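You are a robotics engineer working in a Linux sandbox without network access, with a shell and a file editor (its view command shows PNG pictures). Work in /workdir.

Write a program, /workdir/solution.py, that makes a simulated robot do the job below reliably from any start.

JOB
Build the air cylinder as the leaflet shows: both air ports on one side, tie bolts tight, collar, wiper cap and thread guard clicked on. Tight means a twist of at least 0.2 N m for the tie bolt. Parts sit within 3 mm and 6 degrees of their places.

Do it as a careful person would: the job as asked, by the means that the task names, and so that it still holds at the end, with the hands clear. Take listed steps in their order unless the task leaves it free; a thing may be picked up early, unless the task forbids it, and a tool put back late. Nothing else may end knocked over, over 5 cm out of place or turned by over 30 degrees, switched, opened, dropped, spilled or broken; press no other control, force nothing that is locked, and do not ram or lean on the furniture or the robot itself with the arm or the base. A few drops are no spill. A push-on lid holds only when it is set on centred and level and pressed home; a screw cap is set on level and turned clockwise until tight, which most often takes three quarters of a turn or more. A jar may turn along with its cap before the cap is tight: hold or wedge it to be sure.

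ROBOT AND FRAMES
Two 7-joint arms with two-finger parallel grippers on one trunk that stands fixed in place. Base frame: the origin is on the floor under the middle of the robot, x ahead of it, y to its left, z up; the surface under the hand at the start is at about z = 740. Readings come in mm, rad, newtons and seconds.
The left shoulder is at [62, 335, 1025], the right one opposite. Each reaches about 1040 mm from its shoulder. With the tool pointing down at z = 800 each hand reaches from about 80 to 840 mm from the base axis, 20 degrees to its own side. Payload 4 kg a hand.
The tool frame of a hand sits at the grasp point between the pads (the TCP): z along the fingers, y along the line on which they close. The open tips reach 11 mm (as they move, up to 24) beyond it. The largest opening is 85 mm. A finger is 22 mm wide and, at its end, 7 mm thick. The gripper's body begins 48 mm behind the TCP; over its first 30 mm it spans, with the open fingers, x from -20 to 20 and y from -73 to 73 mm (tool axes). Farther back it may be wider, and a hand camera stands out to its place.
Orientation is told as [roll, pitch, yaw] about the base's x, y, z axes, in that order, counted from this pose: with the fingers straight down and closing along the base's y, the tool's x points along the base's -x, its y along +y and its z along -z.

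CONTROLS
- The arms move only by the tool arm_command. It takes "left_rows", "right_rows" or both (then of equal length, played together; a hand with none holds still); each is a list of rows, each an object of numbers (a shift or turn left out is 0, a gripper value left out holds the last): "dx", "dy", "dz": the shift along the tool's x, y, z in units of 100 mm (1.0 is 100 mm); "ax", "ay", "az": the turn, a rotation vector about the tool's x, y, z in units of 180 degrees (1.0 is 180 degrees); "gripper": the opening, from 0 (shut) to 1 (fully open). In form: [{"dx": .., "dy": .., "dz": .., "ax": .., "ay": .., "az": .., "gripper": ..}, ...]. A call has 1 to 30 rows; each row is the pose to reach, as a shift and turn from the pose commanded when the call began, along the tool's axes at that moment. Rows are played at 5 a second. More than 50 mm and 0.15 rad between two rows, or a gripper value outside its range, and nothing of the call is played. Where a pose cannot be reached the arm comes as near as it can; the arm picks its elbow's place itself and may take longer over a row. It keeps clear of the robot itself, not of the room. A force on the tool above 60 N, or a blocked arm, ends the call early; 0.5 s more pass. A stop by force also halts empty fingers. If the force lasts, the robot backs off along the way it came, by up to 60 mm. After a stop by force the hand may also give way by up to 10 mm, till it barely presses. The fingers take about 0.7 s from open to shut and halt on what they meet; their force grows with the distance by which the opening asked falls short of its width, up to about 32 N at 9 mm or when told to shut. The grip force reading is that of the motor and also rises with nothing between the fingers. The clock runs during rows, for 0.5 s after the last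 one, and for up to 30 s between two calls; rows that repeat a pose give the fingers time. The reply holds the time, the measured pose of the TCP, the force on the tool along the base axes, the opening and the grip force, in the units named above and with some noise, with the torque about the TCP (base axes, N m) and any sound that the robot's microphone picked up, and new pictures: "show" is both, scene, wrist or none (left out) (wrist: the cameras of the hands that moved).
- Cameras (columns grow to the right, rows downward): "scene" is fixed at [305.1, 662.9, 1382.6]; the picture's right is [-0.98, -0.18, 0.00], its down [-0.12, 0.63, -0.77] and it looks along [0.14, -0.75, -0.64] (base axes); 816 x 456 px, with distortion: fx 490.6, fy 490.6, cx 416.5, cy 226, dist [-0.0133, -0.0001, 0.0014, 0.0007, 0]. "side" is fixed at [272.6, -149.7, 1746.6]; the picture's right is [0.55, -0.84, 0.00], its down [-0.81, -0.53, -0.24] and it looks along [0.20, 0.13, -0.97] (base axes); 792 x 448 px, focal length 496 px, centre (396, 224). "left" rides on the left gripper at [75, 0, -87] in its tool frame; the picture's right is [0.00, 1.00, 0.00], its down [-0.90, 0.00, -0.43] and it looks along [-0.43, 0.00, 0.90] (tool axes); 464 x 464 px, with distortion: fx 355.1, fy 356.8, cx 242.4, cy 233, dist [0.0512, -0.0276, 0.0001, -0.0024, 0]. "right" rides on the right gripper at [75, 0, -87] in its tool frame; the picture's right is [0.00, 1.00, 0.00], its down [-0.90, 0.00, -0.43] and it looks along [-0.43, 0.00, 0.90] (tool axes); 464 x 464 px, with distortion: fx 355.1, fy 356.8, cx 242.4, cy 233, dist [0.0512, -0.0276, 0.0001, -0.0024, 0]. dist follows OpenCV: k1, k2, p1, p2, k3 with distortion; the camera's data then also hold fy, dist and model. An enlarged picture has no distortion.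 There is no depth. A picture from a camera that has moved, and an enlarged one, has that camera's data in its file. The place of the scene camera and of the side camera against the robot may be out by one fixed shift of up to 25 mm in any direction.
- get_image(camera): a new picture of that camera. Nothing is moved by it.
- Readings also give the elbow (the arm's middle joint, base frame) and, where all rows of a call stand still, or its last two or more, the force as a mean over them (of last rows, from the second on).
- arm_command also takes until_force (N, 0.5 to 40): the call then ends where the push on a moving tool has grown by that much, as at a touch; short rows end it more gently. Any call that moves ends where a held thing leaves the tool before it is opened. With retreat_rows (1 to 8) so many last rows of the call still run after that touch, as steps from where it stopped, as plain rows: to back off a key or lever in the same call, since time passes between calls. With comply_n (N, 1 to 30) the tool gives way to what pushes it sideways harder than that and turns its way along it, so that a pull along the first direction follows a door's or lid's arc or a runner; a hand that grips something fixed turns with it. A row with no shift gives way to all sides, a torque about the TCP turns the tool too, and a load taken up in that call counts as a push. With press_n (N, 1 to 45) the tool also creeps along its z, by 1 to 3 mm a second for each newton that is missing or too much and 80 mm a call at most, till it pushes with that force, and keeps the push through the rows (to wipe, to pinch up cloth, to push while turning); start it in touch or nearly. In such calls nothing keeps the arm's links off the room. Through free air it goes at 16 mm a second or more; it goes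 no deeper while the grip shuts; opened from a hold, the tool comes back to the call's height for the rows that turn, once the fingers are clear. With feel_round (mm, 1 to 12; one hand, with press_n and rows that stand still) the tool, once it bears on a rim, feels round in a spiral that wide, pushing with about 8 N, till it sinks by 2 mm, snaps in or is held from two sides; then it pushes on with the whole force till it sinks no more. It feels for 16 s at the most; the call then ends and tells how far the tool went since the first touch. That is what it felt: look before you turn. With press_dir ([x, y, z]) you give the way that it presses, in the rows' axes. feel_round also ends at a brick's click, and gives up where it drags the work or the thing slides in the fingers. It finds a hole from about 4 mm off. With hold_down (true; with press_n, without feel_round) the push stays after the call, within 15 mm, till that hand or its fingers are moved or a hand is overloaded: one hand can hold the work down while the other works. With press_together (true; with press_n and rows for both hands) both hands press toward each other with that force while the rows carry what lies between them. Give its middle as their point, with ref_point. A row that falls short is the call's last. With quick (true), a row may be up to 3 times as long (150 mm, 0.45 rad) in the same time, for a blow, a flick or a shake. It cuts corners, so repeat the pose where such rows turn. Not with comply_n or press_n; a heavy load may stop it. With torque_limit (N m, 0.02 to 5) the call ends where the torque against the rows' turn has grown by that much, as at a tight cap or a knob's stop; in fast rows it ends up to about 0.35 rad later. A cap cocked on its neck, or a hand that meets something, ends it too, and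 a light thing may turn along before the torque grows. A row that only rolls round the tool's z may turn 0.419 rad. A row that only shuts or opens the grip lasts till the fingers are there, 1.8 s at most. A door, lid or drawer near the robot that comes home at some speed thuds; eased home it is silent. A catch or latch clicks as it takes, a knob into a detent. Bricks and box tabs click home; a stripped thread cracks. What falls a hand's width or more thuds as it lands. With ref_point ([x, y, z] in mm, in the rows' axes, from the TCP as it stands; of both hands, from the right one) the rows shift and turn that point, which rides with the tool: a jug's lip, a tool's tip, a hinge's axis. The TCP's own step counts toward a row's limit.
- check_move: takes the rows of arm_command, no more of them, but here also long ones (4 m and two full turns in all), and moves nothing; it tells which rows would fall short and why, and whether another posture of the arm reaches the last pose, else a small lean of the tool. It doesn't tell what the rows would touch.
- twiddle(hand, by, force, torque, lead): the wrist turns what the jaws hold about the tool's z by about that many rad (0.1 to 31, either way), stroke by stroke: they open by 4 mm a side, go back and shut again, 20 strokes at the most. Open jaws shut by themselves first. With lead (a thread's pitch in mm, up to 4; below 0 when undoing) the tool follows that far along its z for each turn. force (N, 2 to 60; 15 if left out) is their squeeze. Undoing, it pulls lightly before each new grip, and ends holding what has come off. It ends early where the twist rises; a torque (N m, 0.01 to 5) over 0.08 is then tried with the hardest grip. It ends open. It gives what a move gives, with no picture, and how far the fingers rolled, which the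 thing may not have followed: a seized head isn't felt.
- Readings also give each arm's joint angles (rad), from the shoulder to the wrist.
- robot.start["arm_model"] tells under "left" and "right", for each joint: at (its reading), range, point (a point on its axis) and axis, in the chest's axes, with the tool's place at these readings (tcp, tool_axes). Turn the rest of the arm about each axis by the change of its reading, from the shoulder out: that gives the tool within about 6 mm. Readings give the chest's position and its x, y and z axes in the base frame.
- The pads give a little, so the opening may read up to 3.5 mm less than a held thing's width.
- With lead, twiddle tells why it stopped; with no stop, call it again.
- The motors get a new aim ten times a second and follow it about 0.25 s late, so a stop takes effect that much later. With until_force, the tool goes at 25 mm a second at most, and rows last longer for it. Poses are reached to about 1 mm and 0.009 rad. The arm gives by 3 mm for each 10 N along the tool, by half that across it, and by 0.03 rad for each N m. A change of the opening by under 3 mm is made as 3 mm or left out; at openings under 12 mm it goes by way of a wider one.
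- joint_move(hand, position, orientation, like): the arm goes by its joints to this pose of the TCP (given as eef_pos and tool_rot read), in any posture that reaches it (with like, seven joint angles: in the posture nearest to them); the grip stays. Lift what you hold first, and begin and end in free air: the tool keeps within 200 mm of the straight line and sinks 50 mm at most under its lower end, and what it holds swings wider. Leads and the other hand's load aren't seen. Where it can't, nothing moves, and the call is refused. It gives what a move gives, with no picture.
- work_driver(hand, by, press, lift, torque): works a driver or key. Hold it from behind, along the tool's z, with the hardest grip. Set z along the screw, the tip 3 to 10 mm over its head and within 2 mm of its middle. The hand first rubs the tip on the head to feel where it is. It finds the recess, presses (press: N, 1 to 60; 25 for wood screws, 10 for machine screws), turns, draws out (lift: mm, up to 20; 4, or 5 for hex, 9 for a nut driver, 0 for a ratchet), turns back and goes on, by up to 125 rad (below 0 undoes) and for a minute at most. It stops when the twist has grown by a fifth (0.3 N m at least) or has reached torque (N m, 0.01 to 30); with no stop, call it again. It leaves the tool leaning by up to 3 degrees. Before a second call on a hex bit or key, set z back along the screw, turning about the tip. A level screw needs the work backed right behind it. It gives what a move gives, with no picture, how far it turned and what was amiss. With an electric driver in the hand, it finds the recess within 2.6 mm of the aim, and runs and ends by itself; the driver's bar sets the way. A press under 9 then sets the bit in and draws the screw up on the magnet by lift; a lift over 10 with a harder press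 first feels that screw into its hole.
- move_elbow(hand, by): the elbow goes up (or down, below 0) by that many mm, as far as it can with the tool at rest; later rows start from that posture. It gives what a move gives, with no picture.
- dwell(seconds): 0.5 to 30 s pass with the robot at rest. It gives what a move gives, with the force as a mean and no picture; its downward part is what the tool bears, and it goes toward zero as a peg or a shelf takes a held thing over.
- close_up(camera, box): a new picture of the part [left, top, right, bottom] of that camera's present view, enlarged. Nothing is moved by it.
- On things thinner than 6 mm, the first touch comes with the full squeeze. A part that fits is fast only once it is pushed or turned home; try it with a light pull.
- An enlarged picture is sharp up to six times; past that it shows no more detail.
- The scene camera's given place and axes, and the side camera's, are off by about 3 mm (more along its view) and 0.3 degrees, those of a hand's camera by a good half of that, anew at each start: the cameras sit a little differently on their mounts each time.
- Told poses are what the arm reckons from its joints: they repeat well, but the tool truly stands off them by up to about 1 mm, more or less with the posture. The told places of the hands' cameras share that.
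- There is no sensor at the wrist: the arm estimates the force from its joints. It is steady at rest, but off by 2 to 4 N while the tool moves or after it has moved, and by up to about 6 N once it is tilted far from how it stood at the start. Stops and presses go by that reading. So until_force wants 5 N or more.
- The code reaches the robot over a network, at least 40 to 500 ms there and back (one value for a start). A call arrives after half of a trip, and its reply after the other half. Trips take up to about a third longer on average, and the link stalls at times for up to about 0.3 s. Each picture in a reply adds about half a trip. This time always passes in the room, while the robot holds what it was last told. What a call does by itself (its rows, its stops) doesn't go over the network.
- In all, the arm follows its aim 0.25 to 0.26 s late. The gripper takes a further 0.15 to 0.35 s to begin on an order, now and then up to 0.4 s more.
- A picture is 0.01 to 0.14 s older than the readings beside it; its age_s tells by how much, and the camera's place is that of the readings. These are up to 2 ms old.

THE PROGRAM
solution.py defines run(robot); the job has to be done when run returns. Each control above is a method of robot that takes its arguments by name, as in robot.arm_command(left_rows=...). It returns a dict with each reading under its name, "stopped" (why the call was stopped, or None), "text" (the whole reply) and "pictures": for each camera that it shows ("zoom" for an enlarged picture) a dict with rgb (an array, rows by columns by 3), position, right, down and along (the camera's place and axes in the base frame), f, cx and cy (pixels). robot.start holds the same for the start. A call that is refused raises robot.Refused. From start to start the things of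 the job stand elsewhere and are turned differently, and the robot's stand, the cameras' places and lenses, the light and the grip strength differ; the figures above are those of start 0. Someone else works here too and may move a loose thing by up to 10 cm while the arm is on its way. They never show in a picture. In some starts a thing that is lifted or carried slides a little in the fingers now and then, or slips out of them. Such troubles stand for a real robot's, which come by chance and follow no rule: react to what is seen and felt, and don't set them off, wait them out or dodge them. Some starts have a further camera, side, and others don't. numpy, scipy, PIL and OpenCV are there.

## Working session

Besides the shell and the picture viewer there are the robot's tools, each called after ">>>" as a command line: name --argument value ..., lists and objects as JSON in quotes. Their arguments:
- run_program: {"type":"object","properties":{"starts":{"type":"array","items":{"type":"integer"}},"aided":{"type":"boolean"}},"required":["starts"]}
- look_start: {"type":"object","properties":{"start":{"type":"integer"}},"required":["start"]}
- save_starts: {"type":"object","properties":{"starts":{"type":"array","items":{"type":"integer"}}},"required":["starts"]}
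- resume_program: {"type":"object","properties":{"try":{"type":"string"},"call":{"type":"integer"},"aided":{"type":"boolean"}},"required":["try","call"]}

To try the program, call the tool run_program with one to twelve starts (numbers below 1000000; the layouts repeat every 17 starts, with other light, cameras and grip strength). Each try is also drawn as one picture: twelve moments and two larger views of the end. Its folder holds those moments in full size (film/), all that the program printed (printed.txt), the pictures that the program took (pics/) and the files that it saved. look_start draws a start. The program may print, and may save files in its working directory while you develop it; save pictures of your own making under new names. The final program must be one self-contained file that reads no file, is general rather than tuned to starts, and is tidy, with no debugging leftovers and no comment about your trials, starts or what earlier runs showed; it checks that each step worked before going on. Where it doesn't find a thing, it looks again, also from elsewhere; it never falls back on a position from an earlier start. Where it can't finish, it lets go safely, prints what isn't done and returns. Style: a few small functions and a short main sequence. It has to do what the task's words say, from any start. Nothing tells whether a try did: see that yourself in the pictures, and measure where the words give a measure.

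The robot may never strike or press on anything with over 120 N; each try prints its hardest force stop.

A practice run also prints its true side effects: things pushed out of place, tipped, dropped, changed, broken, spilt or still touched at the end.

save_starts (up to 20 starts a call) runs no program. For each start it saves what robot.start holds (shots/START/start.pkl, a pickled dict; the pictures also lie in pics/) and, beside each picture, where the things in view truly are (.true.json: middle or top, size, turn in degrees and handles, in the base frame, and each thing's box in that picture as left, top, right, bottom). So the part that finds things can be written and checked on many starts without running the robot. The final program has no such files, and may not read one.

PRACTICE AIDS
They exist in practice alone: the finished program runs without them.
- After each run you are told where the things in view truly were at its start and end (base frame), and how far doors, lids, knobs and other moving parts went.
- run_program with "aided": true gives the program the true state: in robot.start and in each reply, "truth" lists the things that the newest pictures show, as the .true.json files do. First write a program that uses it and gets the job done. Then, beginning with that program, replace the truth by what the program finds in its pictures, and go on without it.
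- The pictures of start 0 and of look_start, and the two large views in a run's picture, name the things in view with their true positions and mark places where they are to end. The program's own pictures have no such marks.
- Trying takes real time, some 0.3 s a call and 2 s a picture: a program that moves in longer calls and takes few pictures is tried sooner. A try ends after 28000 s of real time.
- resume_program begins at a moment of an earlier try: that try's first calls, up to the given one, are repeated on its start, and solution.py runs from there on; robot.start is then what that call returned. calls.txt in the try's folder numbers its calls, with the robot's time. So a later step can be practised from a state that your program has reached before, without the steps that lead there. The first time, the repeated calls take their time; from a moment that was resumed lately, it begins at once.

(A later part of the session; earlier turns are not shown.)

```bash
cd /workdir && cat src/a_geometry.py src/d_bench.py
```

```text
"""Assembles the air cylinder of the leaflet with two arms and their hand cameras.

Parts are found and measured by fitting their known outlines to the pictures. Grasps and paths
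are chosen against a height map of the bench. Lengths are in mm, angles in rad; a pose is a
point and a rotation matrix, and the point of a part is the middle of its underside.
"""
from dataclasses import dataclass, replace
from functools import lru_cache
from itertools import product

import cv2
import numpy as np
from scipy.optimize import least_squares
from scipy.spatial.transform import Rotation

TABLE = 740.0
LEVEL = np.eye(3)
UP = np.array([0.0, 0.0, 1.0])
DOWN = np.diag([-1.0, 1.0, -1.0])
SPINS = np.radians(np.arange(0, 360, 15))


class Trouble(Exception):
    """A step did not work out."""


# ---------------------------------------------------------------- geometry

def turn(vector):
    return Rotation.from_rotvec(vector).as_matrix()


def rz(angle):
    c, s = np.cos(angle), np.sin(angle)
    return np.array([[c, -s, 0], [s, c, 0], [0, 0, 1]])


def ry(angle):
    c, s = np.cos(angle), np.sin(angle)
    return np.array([[c, 0, s], [0, 1, 0], [-s, 0, c]])


def tool(yaw, lean=0.0):
    """Fingers down, leaning about their closing line so that the camera comes lower."""
    return rz(yaw) @ ry(-lean) @ DOWN


def unit(v):
    return v / (np.linalg.norm(v, axis=-1, keepdims=True) + 1e-9)


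def gap(a, b):
    """Distance as seen from above."""
    return np.linalg.norm((np.asarray(a) - b)[..., :2], axis=-1)


def within(area, P):
    """Whether points lie over an area, given as its x range and its y range."""
    low, high = np.transpose(area)
    return ((P[..., :2] > low) & (P[..., :2] < high)).all(-1)


def heading(Q):
    return np.arctan2(Q[1, 0], Q[0, 0])


def tilt(Q):
    return np.arccos(np.clip(Q[2, 2], -1, 1))


def along(axis):
    """A frame with this z axis and a level y axis."""
    return rz(np.arctan2(axis[1], axis[0])) @ ry(np.arccos(np.clip(unit(axis)[2], -1, 1)))


def circle(r, z=0.0, n=16):
    a = np.linspace(0, 2 * np.pi, n, endpoint=False)
    return np.c_[r * np.cos(a), r * np.sin(a), np.full(n, z)]


def drum(r, low, high):
    return np.vstack([circle(r, low), circle(r, high)])


def box(xs, ys, zs, step=np.inf):
    """Corners of a box, or points about `step` apart on its faces."""
    axes = [np.linspace(a, b, max(2, int(np.ceil(abs(b - a) / step)) + 1)) for a, b in (xs, ys, zs)]
    P = np.array(list(product(*axes)))
    return P[((P == P.min(0)) | (P == P.max(0))).any(1)]


# ---------------------------------------------------------------- the parts

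class Shape:
    """A turned profile (radius, height), on a square plate with four bolt holes if `plate` is its top."""

    def __init__(self, profile, face, colour, hulls=None, plate=None, light=None):
        self.profile, self.plate = np.array(profile, float), plate
        self.radius, self.height = self.profile.max(0)
        self.face, self.colour, self.light = face, colour, light or (-0.5 if colour is METAL else -1.2, 9)
        self.hulls = hulls or [drum(self.radius, 0, self.height)]
        self.middle = self.height / 2 * UP
        self.reversible = {(r, round(self.height - z, 1)) for r, z in profile} == {(r, round(z, 1)) for r, z in profile}
        section = np.zeros((int(self.height * 10) + 3, int(self.radius * 10) + 3), np.uint8)
        cv2.fillPoly(section, [np.round(self.profile * 10).astype(np.int32)], 1)
        self.section = cv2.erode(section, np.ones((3, 3)))

    def edges(self, eye):
        """Points and tangents of the edges that are seen from `eye`, in the part's own frame."""
        curves = []

        def hoop(r, z, middle=(0, 0, 0)):
            P = circle(r, z, int(16 + 2.5 * r))
            curves.append((P + middle, unit(np.cross(UP, P))))

        def line(a, b):
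            steps = np.linspace(0, 1, int(np.linalg.norm(b - a) / 2) + 3)[1:-1, None]
            curves.append((a + steps * (b - a), 0 * steps + unit(b - a)))

        for (r, z), (r2, z2) in zip(self.profile, np.roll(self.profile, -1, 0)):
            if r > 0 and (self.plate is None or z >= self.plate):
                hoop(r, z)
            if r == r2 and z2 > z + 2 and gap(eye, 0) > r > 0:
                for side in (-1, 1):
                    Q = rz(np.arctan2(eye[1], eye[0]) + side * np.arccos(r / gap(eye, 0)))
                    line(Q @ [r, 0, z], Q @ [r, 0, z2])
        for k in range(4 if self.plate else 0):
            Q = rz(k * np.pi / 2)
            line(Q @ [39.8, -39.8, self.plate], Q @ [39.8, 39.8, self.plate])
            hoop(4.7, self.plate, Q @ HOLE)
            hoop(3.2, self.plate - 1.5, Q @ HOLE)
        P, T = map(np.vstack, zip(*curves))
        steps = np.geomspace(0.4, max(self.height, 2 * self.radius), 50)[:, None]
        X = P[:, None] + unit(eye - P)[:, None] * steps
        i, j = np.round(X[..., 2] * 10).astype(int), np.round(gap(X, 0) * 10).astype(int)
        inside = (i >= 0) & (i < self.section.shape[0]) & (j < self.section.shape[1])
        seen = ~(self.section[i * inside, j * inside] * inside).any(1)
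        return P[seen], T[seen]


def ring(outer, bore, height, colour, bevel=1.0, bore_bevel=1.0, **looks):
    a, b, c, d = bore / 2, outer / 2, bore_bevel, bevel
    profile = [(a + c, 0), (b - d, 0), (b, d), (b, height - d), (b - d, height), (a + c, height), (a, height - c), (a, c)]
    return Shape(profile, (a, b, height - 0.5), colour, **looks)


HOLE = np.array([30.0, 30.0, 0.0])
METAL = (0.02, -0.03)
KNOB = Shape([(0, 133), (7.2, 133), (7.2, 147), (12.65, 147), (12.65, 159.1), (11.45, 160.2), (0, 160.2)],
             (0, 11.4, 160), METAL, hulls=[drum(12.7, 133, 160.2)], light=(-9, 0.3))
THREAD = Shape([(0, 0), (2.9, 0.2), (2.95, 16), (3, 133), (0, 133)], (0, 3, 16), METAL)  # its two ends, without the flanks
STUB = Shape([(0, 0), (3, 0), (3, 11), (0, 11)], (0, 3, 11), METAL)
# face: inner radius, outer radius and height of what shows from above; colour: log red/green, log blue/green;
# light: the range of its log brightness against the bench.
SHAPES = {
    'base': Shape([(0, 34), (24.6, 34), (24.6, 38.8), (23.4, 40), (12, 40), (12, 44), (11, 45), (9.7, 45), (8.5, 43.8),
                   (8.5, 21), (0, 21)], (26, 38, 34), METAL, plate=34,
                  hulls=[box((-40, 40), (-60, 60), (0, 10), 12), box((-40, 40), (-40, 40), (0, 34)), drum(25, 34, 40),
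                         drum(12, 40, 45), box((40, 56), (-8, 8), (12, 30))]),
    'barrel seal': ring(57, 50, 4, (0.29, 0.42), 0.9, 1.1),
    'bumper ring': ring(40, 25, 8, (0.32, -0.65)),
    'piston rod': Shape([(0, 0), (7, 0), (8, 1), (8, 24), (24, 24), (24, 28.5), (23.5, 29), (12, 29), (12, 64),
                         (10.5, 65.5), (8, 65.5), (8, 159.5), (5.8, 161), (5.8, 175), (4.8, 176), (0, 176)],
                        (13, 24, 28), METAL, hulls=[drum(24, 24, 29), drum(12, 0, 65), drum(8, 65, 160), drum(6, 160, 176)]),
    'piston seal': Shape([(13.5, 0), (15, 0), (16.8, 2), (24, 0), (24.4, 0.8), (23, 4.5), (24.4, 8.2), (24, 9), (16.8, 7),
                          (15, 9), (13.5, 9), (12.5, 8), (12.5, 1)], (12.5, 24.4, 8.5), (-0.44, 0.37)),
    'guide ring': ring(48.8, 25, 10, METAL, 0.9),
    'magnet ring': ring(47, 25, 8, (0.29, -0.16), light=(-0.7, 0.35)),
    'piston disc': ring(48.3, 16.8, 8, METAL, 1.1),
    'collar': ring(28, 16.8, 11, (0.17, -0.56), 0.8),
    'barrel': ring(57, 50, 96, METAL, 0.2, 1.4),
    'stepped seal': Shape([(20.5, 0), (23, 0), (24.5, 1.5), (24.5, 6), (28.5, 6), (28.5, 8.5), (28, 9), (21.5, 9),
                           (20.5, 8)], (20.5, 28.5, 8.5), (-0.57, -0.37)),
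    'head': Shape([(16.9, 26), (16.9, 37.7), (16.6, 38), (12.8, 38), (12, 37.2), (12, 18), (8.5, 18), (8.5, 0), (16.9, 0)],
                  (19, 38, 26), METAL, plate=26,
                  hulls=[box((-40, 40), (-40, 40), (0, 26), 12), drum(17, 26, 38), box((40, 56), (-8, 8), (6, 24))]),
    'tie bolt': Shape([(0, 0), (2.5, 0), (3, 0.5), (3, 16), (3, 133), *KNOB.profile[1:]], KNOB.face, METAL,
                      hulls=[drum(3, 0, 133), *KNOB.hulls], light=(-9, -0.1)),
    'guide bush': ring(23.2, 16.8, 26, (0.26, -0.4), 0.8, 0.8),
    'wiper cap': Shape([(15.5, 0), (16.2, 0.7), (16.2, 11), (14.2, 13), (8.4, 13), (8.4, 10), (13, 10), (13, 0)],
                       (8.4, 16, 12), (-0.65, -0.02)),
    'thread guard': Shape([(0, 15), (6, 15), (6, 0.8), (6.8, 0), (8.6, 0), (9.5, 0.9), (9.5, 16.2), (8, 17.7), (0, 17.7)],
                          (0, 9.4, 16.5), (0.9, 0.0)),
}


@dataclass(eq=False)
class Part:
    """A part and its pose; the x axis of the base and of the head points to the air port."""
    name: str
    at: np.ndarray
    Q: np.ndarray

    @property
    def shape(self):
        return SHAPES[self.name]

    @property
    def upright(self):
        return tilt(self.Q) < 0.2

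    @property
    def gauge(self):
        """The shape by which it is measured; of a standing bolt little shows but the knob."""
        return KNOB if self.name == 'tie bolt' and self.upright else self.shape

    @property
    def middle(self):
        return self.point(self.shape.middle)

    def point(self, local):
        return self.at + np.asarray(local, float) @ self.Q.T

    def solids(self):
        return [self.point(hull) for hull in self.shape.hulls]

    def raised(self, height):
        return Part(self.name, self.at + height * UP, self.Q)

    def reversed(self):
        """Its pose if the other end is taken for its underside."""
        return self.point(2 * self.shape.middle), self.Q @ DOWN

    def like(self, expected):
        """The part with that end for its underside that is expected to be it, if its two ends look alike."""
        flipped = self.shape.reversible and self.Q[:, 2] @ expected.Q[:, 2] < -0.5
        return Part(self.name, *self.reversed()) if flipped else self

    def showpiece(self):
        """Points round that portion of the part by which it is measured."""
        if self.shape.plate:
            return self.point(box((-40, 40), (-40, 40), (self.shape.plate, self.shape.height)))
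        return self.point(np.vstack(self.gauge.hulls))


# ---------------------------------------------------------------- the bench

MARGINS = (-2, 0, 2, 4, 8, 14, 24)
CROWDING = np.array([np.inf, 16, 8, 4, 2, 0.8, 0.3, 0])  # cost by the number of margins that are kept
RACK_TOP = np.array([(-25, -43, 42), (25, -43, 42), (25, -267, 42), (-25, -267, 42)], float)
LEAFLET_FACE = np.array([(0, -210, 1), (0, 210, 1), (145, 210, 251), (145, -210, 251)], float)
RAILS = 13.7  # the barrel seal is laid out on two rails of this height
# Distinct colours come first, so that the grey parts are looked for among fewer things.
PLAIN_FIRST = ('barrel seal', 'stepped seal', 'piston seal', 'piston seal', 'bumper ring', 'wiper cap', 'thread guard',
               'collar', 'magnet ring', 'guide bush', 'head', 'base', 'piston disc', 'guide ring', 'barrel', 'piston rod',
               *['tie bolt'] * 4)


class Relief:
    """Height maps of what stands on the bench, widened by each of the margins."""
    CORNER, CELL = np.array([0, -750]), 2.0

    def __init__(self, solids):
        top = np.full((750, 600), TABLE, np.float32)
        for solid in sorted(solids, key=lambda s: s[:, 2].max()):
            cells = np.rint((solid[:, :2] - self.CORNER) / self.CELL).astype(np.int32)
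            cv2.fillConvexPoly(top, cv2.convexHull(cells), float(solid[:, 2].max()))
        discs = [cv2.getStructuringElement(cv2.MORPH_ELLIPSE, (abs(m) + 1,) * 2) for m in MARGINS]
        self.maps = [(cv2.erode if m < 0 else cv2.dilate)(top, disc) for m, disc in zip(MARGINS, discs)]

    def cells(self, P):
        i, j = np.moveaxis(np.rint((P[..., :2] - self.CORNER) / self.CELL).astype(int), -1, 0)
        return j.clip(0, 749) * 600 + i.clip(0, 599)

    def room(self, P):
        """The level distance from each point to the nearest thing."""
        free = (self.maps[1] <= TABLE).astype(np.uint8)
        return self.CELL * cv2.distanceTransform(free, cv2.DIST_L2, 5).take(self.cells(P))

    def rises(self, P, slack=np.inf):
        """For each margin: how far each set of points has to go up to keep it. `slack` caps the margin below."""
        cells, z = self.cells(P), P[..., 2]
        return np.array([(top.take(cells) + np.minimum(m, slack) - z).max(-1) for m, top in zip(MARGINS, self.maps)])

    def crowding(self, P, slack=np.inf):
        return CROWDING[(self.rises(P, slack) <= 0.01).sum(0)]


class Bench:
    """What stands where: the furniture, the loose parts, and the cylinder as far as it is built."""

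    def __init__(self):
        self.rack = self.leaflet = None
        self.loose, self.built = [], []

    @property
    def base(self):
        return self.built[0]

    def add(self, part):
        (self.built if part.name == 'base' else self.loose).append(part)

    def remove(self, part):
        self.loose, self.built = ([p for p in parts if p is not part] for parts in (self.loose, self.built))

    def missing(self):
        known = [part.name for part in self.loose + self.built]
        return [name for name in SHAPES if known.count(name) < PLAIN_FIRST.count(name)]

    def on_rack(self, P):
        return self.rack[0] + np.asarray(P, float) @ self.rack[1].T

    def racked(self, views):
        """The bolts that stand in the rack."""
        slots = [Part('tie bolt', self.on_rack((0, -71 - 56 * k, 5.5)), self.rack[1]) for k in range(4)]
        return [bolt for score, bolt in (best_sight(views, slot, 5) for slot in slots) if score > 0.25]

    def fixtures(self):
        at, Q = self.leaflet
        slabs = [at + box((x - 2, 280 - 0.8 * x), (-212, 212), (0, 1.75 * (x + 10))) @ Q.T for x in range(0, 150, 10)]
        return slabs + [self.on_rack(box((-26, 26), ys, (0, top))) for ys, top in (((-267, -43), 42), ((-345, -267), 26))]

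    def surroundings(self):
        """The stand of the barrel seal, the table's two open edges, the two walls, and the work place beyond the tape."""
        return [self.on_rack(box(*spans)) for spans in (
            ((-26, 26), (-43, 38), (0, RAILS - 1)),
            ((-340, 335), (-465, -436), (0, 0.1)), ((-500, -310), (-460, 900), (0, 0.1)),
            ((-900, 500), (-800, -457), (0, 900)), ((335, 600), (-800, 900), (0, 900)),
            ((-320, 335), (460, 900), (0, 80)), ((80, 335), (460, 900), (0, 300)))]

    def solids(self, without=()):
        return self.fixtures() + [s for part in self.loose + self.built if part not in without for s in part.solids()]

    def relief(self, without=()):
        return Relief(self.solids(without) + self.surroundings() if self.rack else [])

    def beside(self, point):
        """The solids other than those that stand round this point."""
        return self.solids([part for part in self.loose + self.built if gap(part.at, point) < 10])

    def flush_with(self, goal, reach=45):
        """The built parts that the fingers come down on by design when they set a part on the cylinder."""
        on_cylinder = self.built and gap(goal.at, self.base.at) < reach
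        return [part for part in self.built if on_cylinder and part.name not in ('piston rod', 'tie bolt')]

    def in_front_of(self, part, height):
        """What may cover a view from above onto the part at this height."""
        return [np.maximum(s, [-np.inf, -np.inf, height]) for s in self.solids([part]) if s[:, 2].max() > height + 1]

    def area(self, near=np.zeros(3), reach=np.inf):
        """The x range and the y range of the work place, or of what lies within reach of a point."""
        low, high = self.on_rack([(-345, -465, 0), (335, 450, 0)])
        return tuple(zip(np.maximum(low, near - reach), np.minimum(high, near + reach)))[:2]

    def free_places(self):
        return self.on_rack(list(product(range(-280, 200, 12), range(-390, 340, 12), [0])))

    def shift_cylinder(self, anchor, at, Q):
        """Takes the built parts along to where one of them has been seen."""
        spin, old = rz(heading(Q @ anchor.Q.T)), anchor.at.copy()
        for part in self.built:
            part.at, part.Q = np.append(at[:2], old[2]) + spin @ (part.at - old), spin @ part.Q

    def anchor(self):
        """The square part that is on top of the cylinder, by which it is located."""
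        return [part for part in self.built if part.shape.plate][-1]

    def summit(self):
        return max(s[:, 2].max() for part in self.built for s in part.solids())

    def find_fixtures(self, views):
        at, Q, score = locate(views, RACK_TOP, (650, -90, TABLE), 240)
        if score < 0.8:
            raise Trouble('the bolt rack is not in sight')
        self.rack = at, Q
        self.leaflet = locate(views, LEAFLET_FACE, self.on_rack((100, 165, 0)), 90)[:2]

    def find(self, views, name):
        found = [c for view in views * (name != 'tie bolt') for c in upright_candidates(view, name, TABLE, self.area())
                 if gap(c[1].at, self.rack[0]) > 35]
        if name == 'barrel seal':
            found += [c for view in views for c in upright_candidates(view, name, TABLE + RAILS, self.area())
                      if gap(c[1].at, self.rack[0]) < 25]
        score, part = max(found, key=lambda t: t[0], default=(0, None))
        return part if score > 0.4 else None

    def perches(self, area):
        """Points over an area at which the middle of a fallen part may be: just above the table or above other things."""
        P = np.stack(np.meshgrid(*(np.arange(*span, 4) for span in (*area, (TABLE + 4, TABLE + 200)))), -1).reshape(-1, 3)
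        relief = Relief(self.fixtures()[-2:] + [s for part in self.loose + self.built for s in part.solids()])
        return P[P[:, 2] < relief.maps[-1].take(relief.cells(P)) + 28]

    def lookalikes(self, name):
        """The solids of the known things that could be taken for this part."""
        shape, parts = SHAPES[name], self.loose + self.built
        if shape.colour is METAL:
            return self.solids() + self.surroundings()[:3]
        return (self.fixtures()[:-2] + [p.solids()[-1] for p in parts if p.shape.plate]
                + [s for p in parts if hue_match(np.array([*p.shape.colour, 0]), shape) > 0.1 for s in p.solids()])

    def hints(self, views, name):
        """The places at which a part that does not stand on the table is most likely to be."""
        views, found = [view.hide_only(self.lookalikes(name)) for view in views], []
        if name not in LONG:
            return blobs(views, name, self.perches(self.area()))
        for _, part in settled(views, long_guesses(views, name, self.area())):
            found += [part.middle] * all(gap(part.middle, other) > 50 for other in found)
        return found[:3]

    def identify(self, views, name, near):
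        """The pose in which close views of a place show a part best, and its score. Standing on the table is favoured."""
        views, area = [view.hide_only(self.lookalikes(name)) for view in views], self.area(near, 90)
        if name in LONG:
            guesses = long_guesses(views, name, self.area(near, 170))
        else:
            middle = blobs(views, name, self.perches(area))[0]
            guesses = short_guesses([view.hide_only(self.in_front_of(None, middle[2] + 6)) for view in views], name, middle)
        found = [c for c in settled(views, guesses) if np.vstack(c[1].solids())[:, 2].min() > TABLE - 6]
        for view in views * (name != 'tie bolt'):
            found += [(1.2 * agreement(views, part), part) for _, part in upright_candidates(view, name, TABLE, area, 1)]
        score, part = max(found, key=lambda t: t[0], default=(0, None))
        if part and part.shape.plate:
            face_port(views[0], part)
        elif part and part.shape.reversible and part.Q[2, 2] < 0:
            part.at, part.Q = part.reversed()
        return score, part

    def follow_cylinder(self, views):
        """Looks for the cylinder if it does not stand where it stood."""
        anchor = self.anchor()
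        if best_sight(views, anchor, 4)[0] < 0.3:
            found = [c for view in views for c in upright_candidates(view, anchor.name, anchor.at[2], self.area())]
            score, seen = max((c for c in found if gap(c[1].at, anchor.at) < 130), key=lambda t: t[0], default=(0, None))
            if score > 0.3:
                self.shift_cylinder(anchor, seen.at, seen.Q)

    def update(self, views, afresh):
        """Confirms the known parts, and looks for the others standing on the table."""
        def hide(solids):
            for view in views:
                view.hide(solids)

        if self.rack is None:
            self.find_fixtures(views)
        hide(self.fixtures()[:-2])
        if self.built:
            self.follow_cylinder(views)
        wanted = sorted(PLAIN_FIRST, key=self.missing().count)  # a lost part is easily taken for one that is not
        known, doubtful, self.loose = self.loose, [], self.racked(views)
        for part in [part for part in known if part.gauge is not KNOB and not (afresh and part.upright)]:
            score, moved = best_sight(views, part, 4)
            (self.loose if score > 0.4 else doubtful).append(moved if score > 0.4 else part)
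        for part in self.built + self.loose:
            if part.name in wanted:
                wanted.remove(part.name)
                hide(part.solids())
            else:
                self.remove(part)
        for name in wanted:
            if name != 'barrel seal':
                hide(self.fixtures()[-2:] + self.surroundings()[:1])
            part = self.find(views, name) or next((p for p in doubtful if p.name == name and p not in self.loose), None)
            if part:
                self.add(part)
                hide(part.solids())
```

```bash
cd /workdir && cat ed.py build.py x4.py lg.sh st.sh t31.py && ls runs | tail -20 && cat t4.py
```

```text
def sub(p,a,b,n=1):
    s=open(p).read(); assert a in s,(p,a); open(p,'w').write(s.replace(a,b) if n==0 else s.replace(a,b,n))
def between(p,a,b,new):
    s=open(p).read(); i=s.index(a); j=s.index(b,i) if b else len(s); open(p,'w').write(s[:i]+new+s[j:])
A_,B_,C_,D_,E_,F_,G_,H_=['/workdir/src/'+n for n in ('a_geometry.py','b_view.py','c_find.py','d_bench.py','e_arm.py','f_plan.py','g_moves.py','h_job.py')]
# usage: build.py [final] [skip] [last=N] [resume=runs/dir:step]
import sys,glob,pickle
a=dict((x.split('=')+[1])[:2] for x in sys.argv[1:])
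s=''.join(open(f).read() for f in sorted(glob.glob('/workdir/src/*.py')))
if 'final' not in a:
    res=None
    if 'resume' in a:
        d,k=a['resume'].split(':'); res=pickle.load(open(d+'/dev.pkl','rb'))['states'][int(k)]; print('resume at call',res['call'])
    s+=f"\n\nSKIP={'skip' in a}; LAST={a.get('last',99)}; RESUME={res!r}\n"+open('/workdir/dev.py').read()
    if 'extra' in a: s+=open(a['extra']).read()
compile(s,'solution.py','exec'); open('/workdir/solution.py','w').write(s); print(len(s.split('\n')),'lines')

# experiment: drop some parts on their way
_jump = Arm.jump
def _jump2(self, at, R, joints, splits=2):
    if 'drops' not in _S:
        _S['rng'] = np.random.default_rng(int(abs(self.robot.start['left_eef_pos'] @ np.array([1e3, 1e2, 10]))))
        pool = [1, 2, 3, 4, 5, 6, 7, 8, 9, 10, 11, 12, 13, 15, 18, 19, 20]
        _S['drops'] = set(_S['rng'].choice(pool, NDROP, replace=False).tolist()); log('DROPS', sorted(_S['drops']))
    if self.load and _S['step'] in _S['drops'] and splits == 2:
        _S['drops'].remove(_S['step']); k = float(np.clip(_S['rng'].uniform(-0.2, 1.3), 0, 1))
        j = self.joints + k * (joints - self.joints); p, Q = (x[0] for x in self.poses(j[None]))
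        if k == 1: _jump(self, at, R, joints)
        elif k > 0: _jump(self, p, Q, j)
        load, recipe = self.load, RECIPES[self.load.name]; log('!! DROP', load.name, f'k {k:.2f}', self.held().at); _print('DROP', load.name, round(k, 2), self.held().at.round())
        self.load = None; self.play([self.aim] * 4, self.release - 3 * bool(recipe.inside)); self.play([self.aim] * 4, recipe.squeeze); self.load = load
    return _jump(self, at, R, joints, splits)
Arm.jump = _jump2
NDROP = 5
#!/bin/bash
# lg.sh run_start from to
d=$(ls -d runs/${1/_/_start})
awk -v a=$2 -v b=$3 '/^  #/{c=substr($1,2)+0} c>=a && c<=b' $d/log.txt | sed -e 's/arm_c/c/; s/until_force=/uf/; s/  */ /g' | cut -c1-${4:-170}
#!/bin/bash
# st.sh run_start step [width]
d=$(ls -d runs/${1/_/_start})
awk -v s="==== step $2 " 'index($0,s)==1{f=1;next} /^====/{f=0} f' $d/log.txt | awk '/^  #/{c=$1} /^(<<|>>|!!)/{print c,$0}' | grep -v -E 'measure_load|<< load|>> inspect|cal|survey|best_plan' | sed -e 's/array//g; s/  */ /g; s/\[ /[/g' | cut -c1-${3:-150}
from ol import *
G=src(); globals().update(G)
import pickle,sys
class FR:
    class Refused(Exception): pass
    start=pickle.load(open('shots/0/start.pkl','rb'))
def mk(d,k):
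    st=pickle.load(open(d+'/dev.pkl','rb'))['states'][k]
    c=Cell(FR()); b=c.bench; P=lambda L:[Part(n,np.array(a),np.array(Q)) for n,a,Q in L]
    b.rack,b.leaflet=[tuple(map(np.array,st[k])) for k in ('rack','leaflet')]; b.loose,b.built=P(st['loose']),P(st['built'])
    for a in c.arms: a.at=a.rest*1.
    return c
if __name__=='__main__':
    c=mk('runs/049_start116',20); b=c.bench
    Q=along(np.array([-1,-0.04,0.0])); part=Part('thread guard',np.array([478,58.3,906])-Q@SHAPES['thread guard'].middle,Q); b.loose=[part]
    print([(p.name,p.at.round()) for p in b.built[-8:]], np.degrees(heading(b.base.Q)))
    for play in (14,10,7,5):
        G['spread']=lambda name,recipe,play=play: recipe.inside or min(OPEN,max(recipe.width,2*SHAPES[name].face[1] if recipe.tips<2 and not recipe.wall else 0)+play)
        t0=time.time(); plan,goal=plan_aside(c,part); print(play,plan.cost,goal and goal.Q[:,2],time.time()-t0)
052_start200
052_start201
052_start202
052_start203
052_start204
052_start205
052_start206
052_start207
053_start203
054_start116
055_start113
056_start100
057_start208
057_start209
057_start210
057_start211
057_start212
057_start213
057_start214
057_start215
# offline planner test
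from ol import *
G=src(); globals().update(G)
import pickle,sys
class FR:
    class Refused(Exception): pass
    start=pickle.load(open('shots/0/start.pkl','rb'))
B=pickle.load(open('benches.pkl','rb'))
def mk(s):
    c=Cell(FR()); b=c.bench; b.rack,b.leaflet=B[s][:2]; b.loose=[Part(*t) for t in B[s][2]]; b.built=[Part(*t) for t in B[s][3]]
    for a in c.arms: a.at=a.rest*1.
    return c
def lean(plan,part): 
    R=tool_pose(plan.grasp,part)[1]; return np.arccos(-R[2,2])
def one(s):
    c=mk(s); b=c.bench; out=[]; t0=time.time()
    base=b.base
    out.append(f'L{s%17} base {base.at[:2].round()} rem {remoteness(c,base.at):.0f}')
    if remoteness(c,base.at)>80:
        p,g=plan_aside(c,base); out.append(f'MOVE {g.at[:2].round()} {p.cost:.1f}'); b.built[0]=g
    line=[]
    for name,h,*corner in [*STACK,*[('tie bolt',30,k) for k in CROSSWISE],*TOP]:
        goal=seat(b,name,h,*corner); entry=max(x[:,2].max() for p in b.built for x in p.solids())
        plan,part=min(((plan_carry(c,p,goal,entry,RECIPES[name]),p) for p in b.loose if p.name==name),key=lambda t:t[0].cost)
        line.append(f'{name.split()[-1][:3]}:'+(f'{plan.arm.hand[0]}{plan.cost:.1f}'+(f'/{lean(plan,part):.2f}' if lean(plan,part)>0.01 else '') if plan.arm else 'NONE'+str(part.at[:2].round())))
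        if plan.cost>8:
            d,g=plan_aside(c,part)
            if d.cost<plan.cost-6: b.loose.remove(part); b.loose.append(g); line[-1]+=f'[aside {d.cost:.1f}/{lean(d,part):.2f} {g.at[:2].round()}'; part=g; plan=plan_carry(c,g,goal,entry,RECIPES[name]); line[-1]+=f' then {plan.cost:.1f}]'
        b.loose.remove(part)
        k=plan_look(c,c.arms,goal.point([0,0,goal.shape.face[2]]),SPINS,(0.3,.15,.45,0),(200,240,280,330))[0]
        if k>3: line[-1]+=f'(look {k:.1f})'
        b.built.append(goal)
    return ' '.join(out+[' '.join(line)+f' t{time.time()-t0:.0f}'])
if __name__=='__main__':
    from multiprocessing import Pool
    for r in Pool(os.cpu_count()).imap(one,sorted(B,key=lambda s:s%17)): print(r,flush=True)
```

```bash
cd /workdir && grep -n -i "trouble\|drop\|step" runs/057_start208/log.txt | head -50; echo; grep -n -i "trouble\|drop\|step" runs/057_start211/log.txt | head -50
```

```text
1:==== step 0 get_ready () call 0 t 0 real 0
5:DROPS [1, 2, 8, 12, 15]
30:<< survey missing [] rack [566.  -40.5 740. ] base [518.  96. 740.] 0.00; tie bolt [ 566. -112.  746.] 0.00; tie bolt [ 567. -168.  746.] 0.00; tie bolt [ 567. -224.  746.] 0.00; tie bolt [ 567. -281.  746.] 0.00; barrel seal [565. -40. 754.] 0.00; stepped seal [488. 236. 740.] 0.00; piston seal [ 443. -247.  740.] 0.00; piston seal [ 361. -102.  740.] 0.00; bumper ring [408. 100. 740.] 0.00; wiper cap [ 657. -136.  740.] 0.00; thread guard [352.  19. 740.] 0.00; collar [ 458. -346.  740.] 0.00; magnet ring [384. 309. 740.] 0.00; guide bush [ 388. -179.  740.] 0.00; head [ 342. -354.  740.] 0.00; piston disc [619. -42. 740.] 0.00; guide ring [ 709. -248.  740.] 0.00; barrel [455. -39. 740.] 0.00; piston rod [ 653. -383.  740.] 0.00
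76:==== step 1 mount ('barrel seal', 34) call 59 t 162.8 real 100
97:!! DROP barrel seal k 1.00 [519.18  95.91 960.21]
161:!! Trouble: the barrel seal is not home
186:<< survey missing ['barrel seal'] rack [566.  -40.5 740. ] base [519.  96. 740.] 0.00; tie bolt [ 567. -113.  746.] 0.00; tie bolt [ 567. -169.  746.] 0.00; tie bolt [ 567. -225.  746.] 0.00; tie bolt [ 566. -280.  746.] 0.00; stepped seal [489. 236. 740.] 0.00; piston seal [ 442. -246.  740.] 0.00; piston seal [ 360. -102.  740.] 0.00; bumper ring [409. 100. 740.] 0.00; wiper cap [ 656. -134.  740.] 0.00; thread guard [352.  18. 740.] 0.00; collar [ 456. -345.  740.] 0.00; magnet ring [384. 310. 740.] 0.00; guide bush [ 388. -180.  740.] 0.00; head [ 341. -353.  740.] 0.00; piston disc [619. -42. 740.] 0.00; guide ring [ 707. -247.  740.] 0.00; barrel [455. -39. 740.] 0.00; piston rod [ 652. -382.  740.] 0.00
237:!! Trouble: the barrel seal is not home
262:<< survey missing ['barrel seal'] rack [566.  -40.5 740. ] base [519.  96. 740.] 0.00; tie bolt [ 566. -113.  746.] 0.00; tie bolt [ 566. -169.  746.] 0.00; tie bolt [ 565. -224.  746.] 0.00; tie bolt [ 566. -280.  746.] 0.00; stepped seal [489. 236. 740.] 0.00; piston seal [ 442. -246.  740.] 0.00; piston seal [ 362. -101.  740.] 0.00; bumper ring [408. 101. 740.] 0.00; wiper cap [ 656. -135.  740.] 0.00; thread guard [352.  20. 740.] 0.00; collar [ 456. -345.  740.] 0.00; magnet ring [385. 310. 740.] 0.00; guide bush [ 387. -179.  740.] 0.00; head [ 341. -353.  740.] 0.00; piston disc [619. -42. 740.] 0.00; guide ring [ 707. -247.  740.] 0.00; barrel [456. -39. 740.] 0.00; piston rod [ 652. -382.  740.] 0.00
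305:!! Trouble: the fingers do not get down round the barrel seal
330:<< survey missing ['barrel seal'] rack [566.  -40.5 740. ] base [519.  96. 740.] 0.00; tie bolt [ 568. -113.  746.] 0.00; tie bolt [ 566. -169.  746.] 0.00; tie bolt [ 567. -225.  746.] 0.00; tie bolt [ 567. -281.  746.] 0.00; stepped seal [489. 236. 740.] 0.00; piston seal [ 443. -245.  740.] 0.00; piston seal [ 361. -102.  740.] 0.00; bumper ring [409. 100. 740.] 0.00; wiper cap [ 657. -134.  740.] 0.00; thread guard [352.  19. 740.] 0.00; collar [ 457. -344.  740.] 0.00; guide bush [ 388. -179.  740.] 0.00; head [ 341. -352.  740.] 0.00; piston disc [619. -42. 740.] 0.00; guide ring [ 708. -247.  740.] 0.00; barrel [455. -40. 740.] 0.00; piston rod [ 652. -382.  740.] 0.00; magnet ring [385. 310. 740.] 0.00
381:!! Trouble: the barrel seal is not home
406:<< survey missing ['barrel seal'] rack [566.  -40.5 740. ] base [519.  95. 740.] 0.00; tie bolt [ 567. -113.  746.] 0.00; tie bolt [ 567. -169.  746.] 0.00; tie bolt [ 567. -225.  746.] 0.00; tie bolt [ 566. -280.  746.] 0.00; stepped seal [489. 236. 740.] 0.00; piston seal [ 443. -246.  740.] 0.00; piston seal [ 361. -103.  740.] 0.00; bumper ring [409. 100. 740.] 0.00; wiper cap [ 656. -134.  740.] 0.00; thread guard [352.  19. 740.] 0.00; collar [ 457. -345.  740.] 0.00; magnet ring [384. 309. 740.] 0.00; guide bush [ 388. -180.  740.] 0.00; head [ 341. -353.  740.] 0.00; piston disc [620. -42. 740.] 0.00; guide ring [ 708. -248.  740.] 0.00; barrel [456. -40. 740.] 0.00; piston rod [ 652. -382.  740.] 0.00
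451:!! Trouble: the fingers do not get down round the barrel seal
476:<< survey missing [] rack [566.  -40.5 740. ] base [519.  95. 740.] 0.00; tie bolt [ 566. -113.  746.] 0.00; tie bolt [ 566. -168.  746.] 0.00; tie bolt [ 566. -224.  746.] 0.00; tie bolt [ 566. -281.  746.] 0.00; stepped seal [489. 235. 740.] 0.00; piston seal [ 442. -245.  740.] 0.00; piston seal [ 361. -102.  740.] 0.00; bumper ring [409. 100. 740.] 0.00; wiper cap [ 656. -134.  740.] 0.00; thread guard [352.  19. 740.] 0.00; collar [ 456. -345.  740.] 0.00; magnet ring [385. 310. 740.] 0.00; guide bush [ 387. -179.  740.] 0.00; head [ 341. -353.  740.] 0.00; piston disc [619. -41. 740.] 0.00; guide ring [ 707. -248.  740.] 0.00; barrel [455. -39. 740.] 0.00; piston rod [ 653. -382.  740.] 0.00; barrel seal [517.  85. 778.] 0.18
540:!! Trouble: the barrel seal is not where it was
565:<< survey missing ['barrel seal', 'magnet ring'] rack [566.  -40.5 740. ] base [519.  96. 740.] 0.00; tie bolt [ 567. -113.  746.] 0.00; tie bolt [ 566. -169.  746.] 0.00; tie bolt [ 566. -224.  746.] 0.00; tie bolt [ 567. -281.  746.] 0.00; stepped seal [489. 236. 740.] 0.00; piston seal [ 443. -246.  740.] 0.00; piston seal [ 360. -102.  740.] 0.00; bumper ring [409. 100. 740.] 0.00; wiper cap [ 656. -134.  740.] 0.00; thread guard [353.  19. 740.] 0.00; collar [ 457. -345.  740.] 0.00; guide bush [ 388. -179.  740.] 0.00; head [ 341. -353.  740.] 0.00; piston disc [619. -42. 740.] 0.00; guide ring [ 708. -247.  740.] 0.00; barrel [455. -39. 740.] 0.00; piston rod [ 652. -381.  740.] 0.00
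601:!! Trouble: no arm can bring the barrel seal to the cylinder
626:<< survey missing ['barrel seal'] rack [566.  -40.5 740. ] base [519.  96. 740.] 0.00; tie bolt [ 567. -113.  746.] 0.00; tie bolt [ 567. -169.  746.] 0.00; tie bolt [ 567. -225.  746.] 0.00; tie bolt [ 567. -281.  746.] 0.00; stepped seal [489. 236. 740.] 0.00; piston seal [ 443. -246.  740.] 0.00; piston seal [ 361. -102.  740.] 0.00; bumper ring [409. 100. 740.] 0.00; wiper cap [ 656. -135.  740.] 0.00; thread guard [351.  19. 740.] 0.00; collar [ 457. -344.  740.] 0.00; guide bush [ 388. -179.  740.] 0.00; head [ 341. -352.  740.] 0.00; piston disc [618. -41. 740.] 0.00; guide ring [ 707. -247.  740.] 0.00; barrel [455. -39. 740.] 0.00; piston rod [ 652. -382.  740.] 0.00; magnet ring [384. 309. 740.] 0.00
677:!! Trouble: the barrel seal is not home
678:!! Not done: mount the barrel seal; mount the bumper ring; mount the piston rod; mount the piston seal; mount the guide ring; mount the magnet ring; mount the piston seal; mount the piston disc; mount the collar; mount the barrel; mount the stepped seal; mount the head; set in tie bolt 1; set in tie bolt 2; set in tie bolt 3; set in tie bolt 4; tighten the tie bolts; mount the guide bush; mount the wiper cap; mount the thread guard

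1:==== step 0 get_ready () call 0 t 0 real 0
5:DROPS [1, 6, 8, 9, 18]
30:<< survey missing [] rack [ 713. -141.  740.] base [620. -32. 740.] 0.00; tie bolt [ 715. -213.  746.] 0.00; tie bolt [ 715. -268.  746.] 0.00; tie bolt [ 715. -326.  746.] 0.00; tie bolt [ 716. -381.  746.] 0.00; barrel seal [ 713. -141.  754.] 0.00; stepped seal [642.  98. 740.] 0.00; piston seal [506.  42. 740.] 0.00; piston seal [ 659. -139.  740.] 0.00; bumper ring [ 463. -129.  740.] 0.00; wiper cap [762.  78. 740.] 0.00; thread guard [ 485. -228.  740.] 0.00; collar [ 535. -297.  740.] 0.00; magnet ring [651. 184. 740.] 0.00; guide bush [ 620. -314.  740.] 0.00; head [ 636. -443.  740.] 0.00; piston disc [516. 128. 740.] 0.00; guide ring [ 575. -186.  740.] 0.00; barrel [751. 187. 740.] 0.00; piston rod [ 491. -519.  740.] 0.00
105:==== step 1 mount ('barrel seal', 34) call 83 t 219.4 real 140
132:!! DROP barrel seal k 1.00 [540.49 -50.98 959.6 ]
196:!! Trouble: the barrel seal is not home
221:<< survey missing ['barrel seal'] rack [ 713. -141.  740.] base [540. -51. 740.] 0.00; tie bolt [ 716. -212.  746.] 0.00; tie bolt [ 716. -268.  746.] 0.00; tie bolt [ 716. -325.  746.] 0.00; tie bolt [ 716. -380.  746.] 0.00; stepped seal [639.  95. 740.] 0.00; piston seal [505.  39. 740.] 0.00; piston seal [ 661. -139.  740.] 0.00; bumper ring [ 464. -129.  740.] 0.00; wiper cap [763.  78. 740.] 0.00; thread guard [ 487. -228.  740.] 0.00; collar [ 535. -296.  740.] 0.00; magnet ring [650. 180. 740.] 0.00; guide bush [ 622. -314.  740.] 0.00; head [ 637. -442.  740.] 0.00; piston disc [516. 126. 740.] 0.00; guide ring [ 573. -187.  740.] 0.00; barrel [750. 185. 740.] 0.00; piston rod [ 492. -518.  740.] 0.00
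270:!! Trouble: the barrel seal is not home
295:<< survey missing ['barrel seal'] rack [ 713. -141.  740.] base [540. -51. 740.] 0.00; tie bolt [ 716. -212.  746.] 0.00; tie bolt [ 716. -268.  746.] 0.00; tie bolt [ 716. -325.  746.] 0.00; tie bolt [ 716. -381.  746.] 0.00; stepped seal [639.  95. 740.] 0.00; piston seal [ 660. -138.  740.] 0.00; piston seal [506.  38. 740.] 0.00; bumper ring [ 465. -128.  740.] 0.00; wiper cap [763.  78. 740.] 0.00; thread guard [ 487. -228.  740.] 0.00; collar [ 535. -296.  740.] 0.00; magnet ring [650. 180. 740.] 0.00; guide bush [ 621. -314.  740.] 0.00; head [ 636. -441.  740.] 0.00; piston disc [516. 126. 740.] 0.00; guide ring [ 573. -188.  740.] 0.00; barrel [750. 185. 740.] 0.00; piston rod [ 492. -518.  740.] 0.00
337:!! Trouble: the fingers do not get down round the barrel seal
362:<< survey missing ['barrel seal'] rack [ 713. -141.  740.] base [540. -51. 740.] 0.00; tie bolt [ 716. -212.  746.] 0.00; tie bolt [ 716. -268.  746.] 0.00; tie bolt [ 716. -324.  746.] 0.00; tie bolt [ 716. -381.  746.] 0.00; stepped seal [641.  95. 740.] 0.00; piston seal [ 661. -140.  740.] 0.00; piston seal [505.  39. 740.] 0.00; bumper ring [ 465. -129.  740.] 0.00; wiper cap [763.  77. 740.] 0.00; thread guard [ 488. -226.  740.] 0.00; collar [ 536. -295.  740.] 0.00; magnet ring [649. 181. 740.] 0.00; guide bush [ 622. -314.  740.] 0.00; head [ 637. -442.  740.] 0.00; piston disc [516. 126. 740.] 0.00; guide ring [ 573. -187.  740.] 0.00; barrel [750. 185. 740.] 0.00; piston rod [ 491. -518.  740.] 0.00
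411:!! Trouble: the barrel seal is not home
436:<< survey missing ['barrel seal'] rack [ 713. -141.  740.] base [540. -51. 740.] 0.00; tie bolt [ 716. -211.  746.] 0.00; tie bolt [ 716. -268.  746.] 0.00; tie bolt [ 716. -324.  746.] 0.00; tie bolt [ 716. -380.  746.] 0.00; stepped seal [640.  95. 740.] 0.00; piston seal [ 661. -139.  740.] 0.00; piston seal [506.  38. 740.] 0.00; bumper ring [ 464. -128.  740.] 0.00; wiper cap [763.  79. 740.] 0.00; thread guard [ 486. -227.  740.] 0.00; collar [ 535. -296.  740.] 0.00; magnet ring [650. 180. 740.] 0.00; guide bush [ 622. -314.  740.] 0.00; head [ 637. -442.  740.] 0.00; piston disc [516. 126. 740.] 0.00; guide ring [ 574. -188.  740.] 0.00; barrel [750. 185. 740.] 0.00; piston rod [ 491. -518.  740.] 0.00
478:!! Trouble: the fingers do not get down round the barrel seal
503:<< survey missing ['barrel seal'] rack [ 713. -141.  740.] base [540. -51. 740.] 0.00; tie bolt [ 716. -212.  746.] 0.00; tie bolt [ 717. -268.  746.] 0.00; tie bolt [ 715. -324.  746.] 0.00; tie bolt [ 717. -381.  746.] 0.00; stepped seal [641.  94. 740.] 0.00; piston seal [ 660. -139.  740.] 0.00; piston seal [506.  38. 740.] 0.00; bumper ring [ 464. -129.  740.] 0.00; wiper cap [763.  78. 740.] 0.00; thread guard [ 487. -227.  740.] 0.00; collar [ 536. -296.  740.] 0.00; magnet ring [649. 180. 740.] 0.00; guide bush [ 622. -314.  740.] 0.00; head [ 637. -441.  740.] 0.00; piston disc [516. 125. 740.] 0.00; guide ring [ 573. -187.  740.] 0.00; barrel [750. 185. 740.] 0.00; piston rod [ 491. -518.  740.] 0.00
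552:!! Trouble: the barrel seal is not home
577:<< survey missing ['barrel seal'] rack [ 713. -141.  740.] base [540. -50. 740.] 0.00; tie bolt [ 716. -212.  746.] 0.00; tie bolt [ 716. -268.  746.] 0.00; tie bolt [ 716. -324.  746.] 0.00; tie bolt [ 716. -380.  746.] 0.00; stepped seal [639.  95. 740.] 0.00; piston seal [ 660. -139.  740.] 0.00; piston seal [505.  39. 740.] 0.00; bumper ring [ 465. -129.  740.] 0.00; wiper cap [764.  78. 740.] 0.00; thread guard [ 487. -227.  740.] 0.00; collar [ 535. -295.  740.] 0.00; magnet ring [649. 180. 740.] 0.00; guide bush [ 621. -314.  740.] 0.00; head [ 636. -442.  740.] 0.00; piston disc [515. 126. 740.] 0.00; guide ring [ 573. -187.  740.] 0.00; barrel [750. 185. 740.] 0.00; piston rod [ 491. -518.  740.] 0.00
630:!! Trouble: the barrel seal is not seen in the fingers
662:<< survey missing [] rack [ 713. -141.  740.] base [540. -50. 740.] 0.00; tie bolt [ 716. -211.  746.] 0.00; tie bolt [ 716. -268.  746.] 0.00; tie bolt [ 716. -324.  746.] 0.00; tie bolt [ 716. -380.  746.] 0.00; stepped seal [640.  95. 740.] 0.00; piston seal [ 660. -139.  740.] 0.00; piston seal [505.  39. 740.] 0.00; bumper ring [ 464. -129.  740.] 0.00; wiper cap [762.  78. 740.] 0.00; thread guard [ 487. -227.  740.] 0.00; collar [ 536. -296.  740.] 0.00; magnet ring [650. 180. 740.] 0.00; guide bush [ 622. -314.  740.] 0.00; head [ 637. -442.  740.] 0.00; piston disc [515. 125. 740.] 0.00; guide ring [ 574. -188.  740.] 0.00; barrel [750. 185. 740.] 0.00; piston rod [ 492. -518.  740.] 0.00; barrel seal [548. -44. 783.] 0.14
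704:!! Trouble: the fingers do not get down round the barrel seal
705:!! Not done: mount the barrel seal; mount the bumper ring; mount the piston rod; mount the piston seal; mount the guide ring; mount the magnet ring; mount the piston seal; mount the piston disc; mount the collar; mount the barrel; mount the stepped seal; mount the head; set in tie bolt 1; set in tie bolt 2; set in tie bolt 3; set in tie bolt 4; tighten the tie bolts; mount the guide bush; mount the wiper cap; mount the thread guard
```

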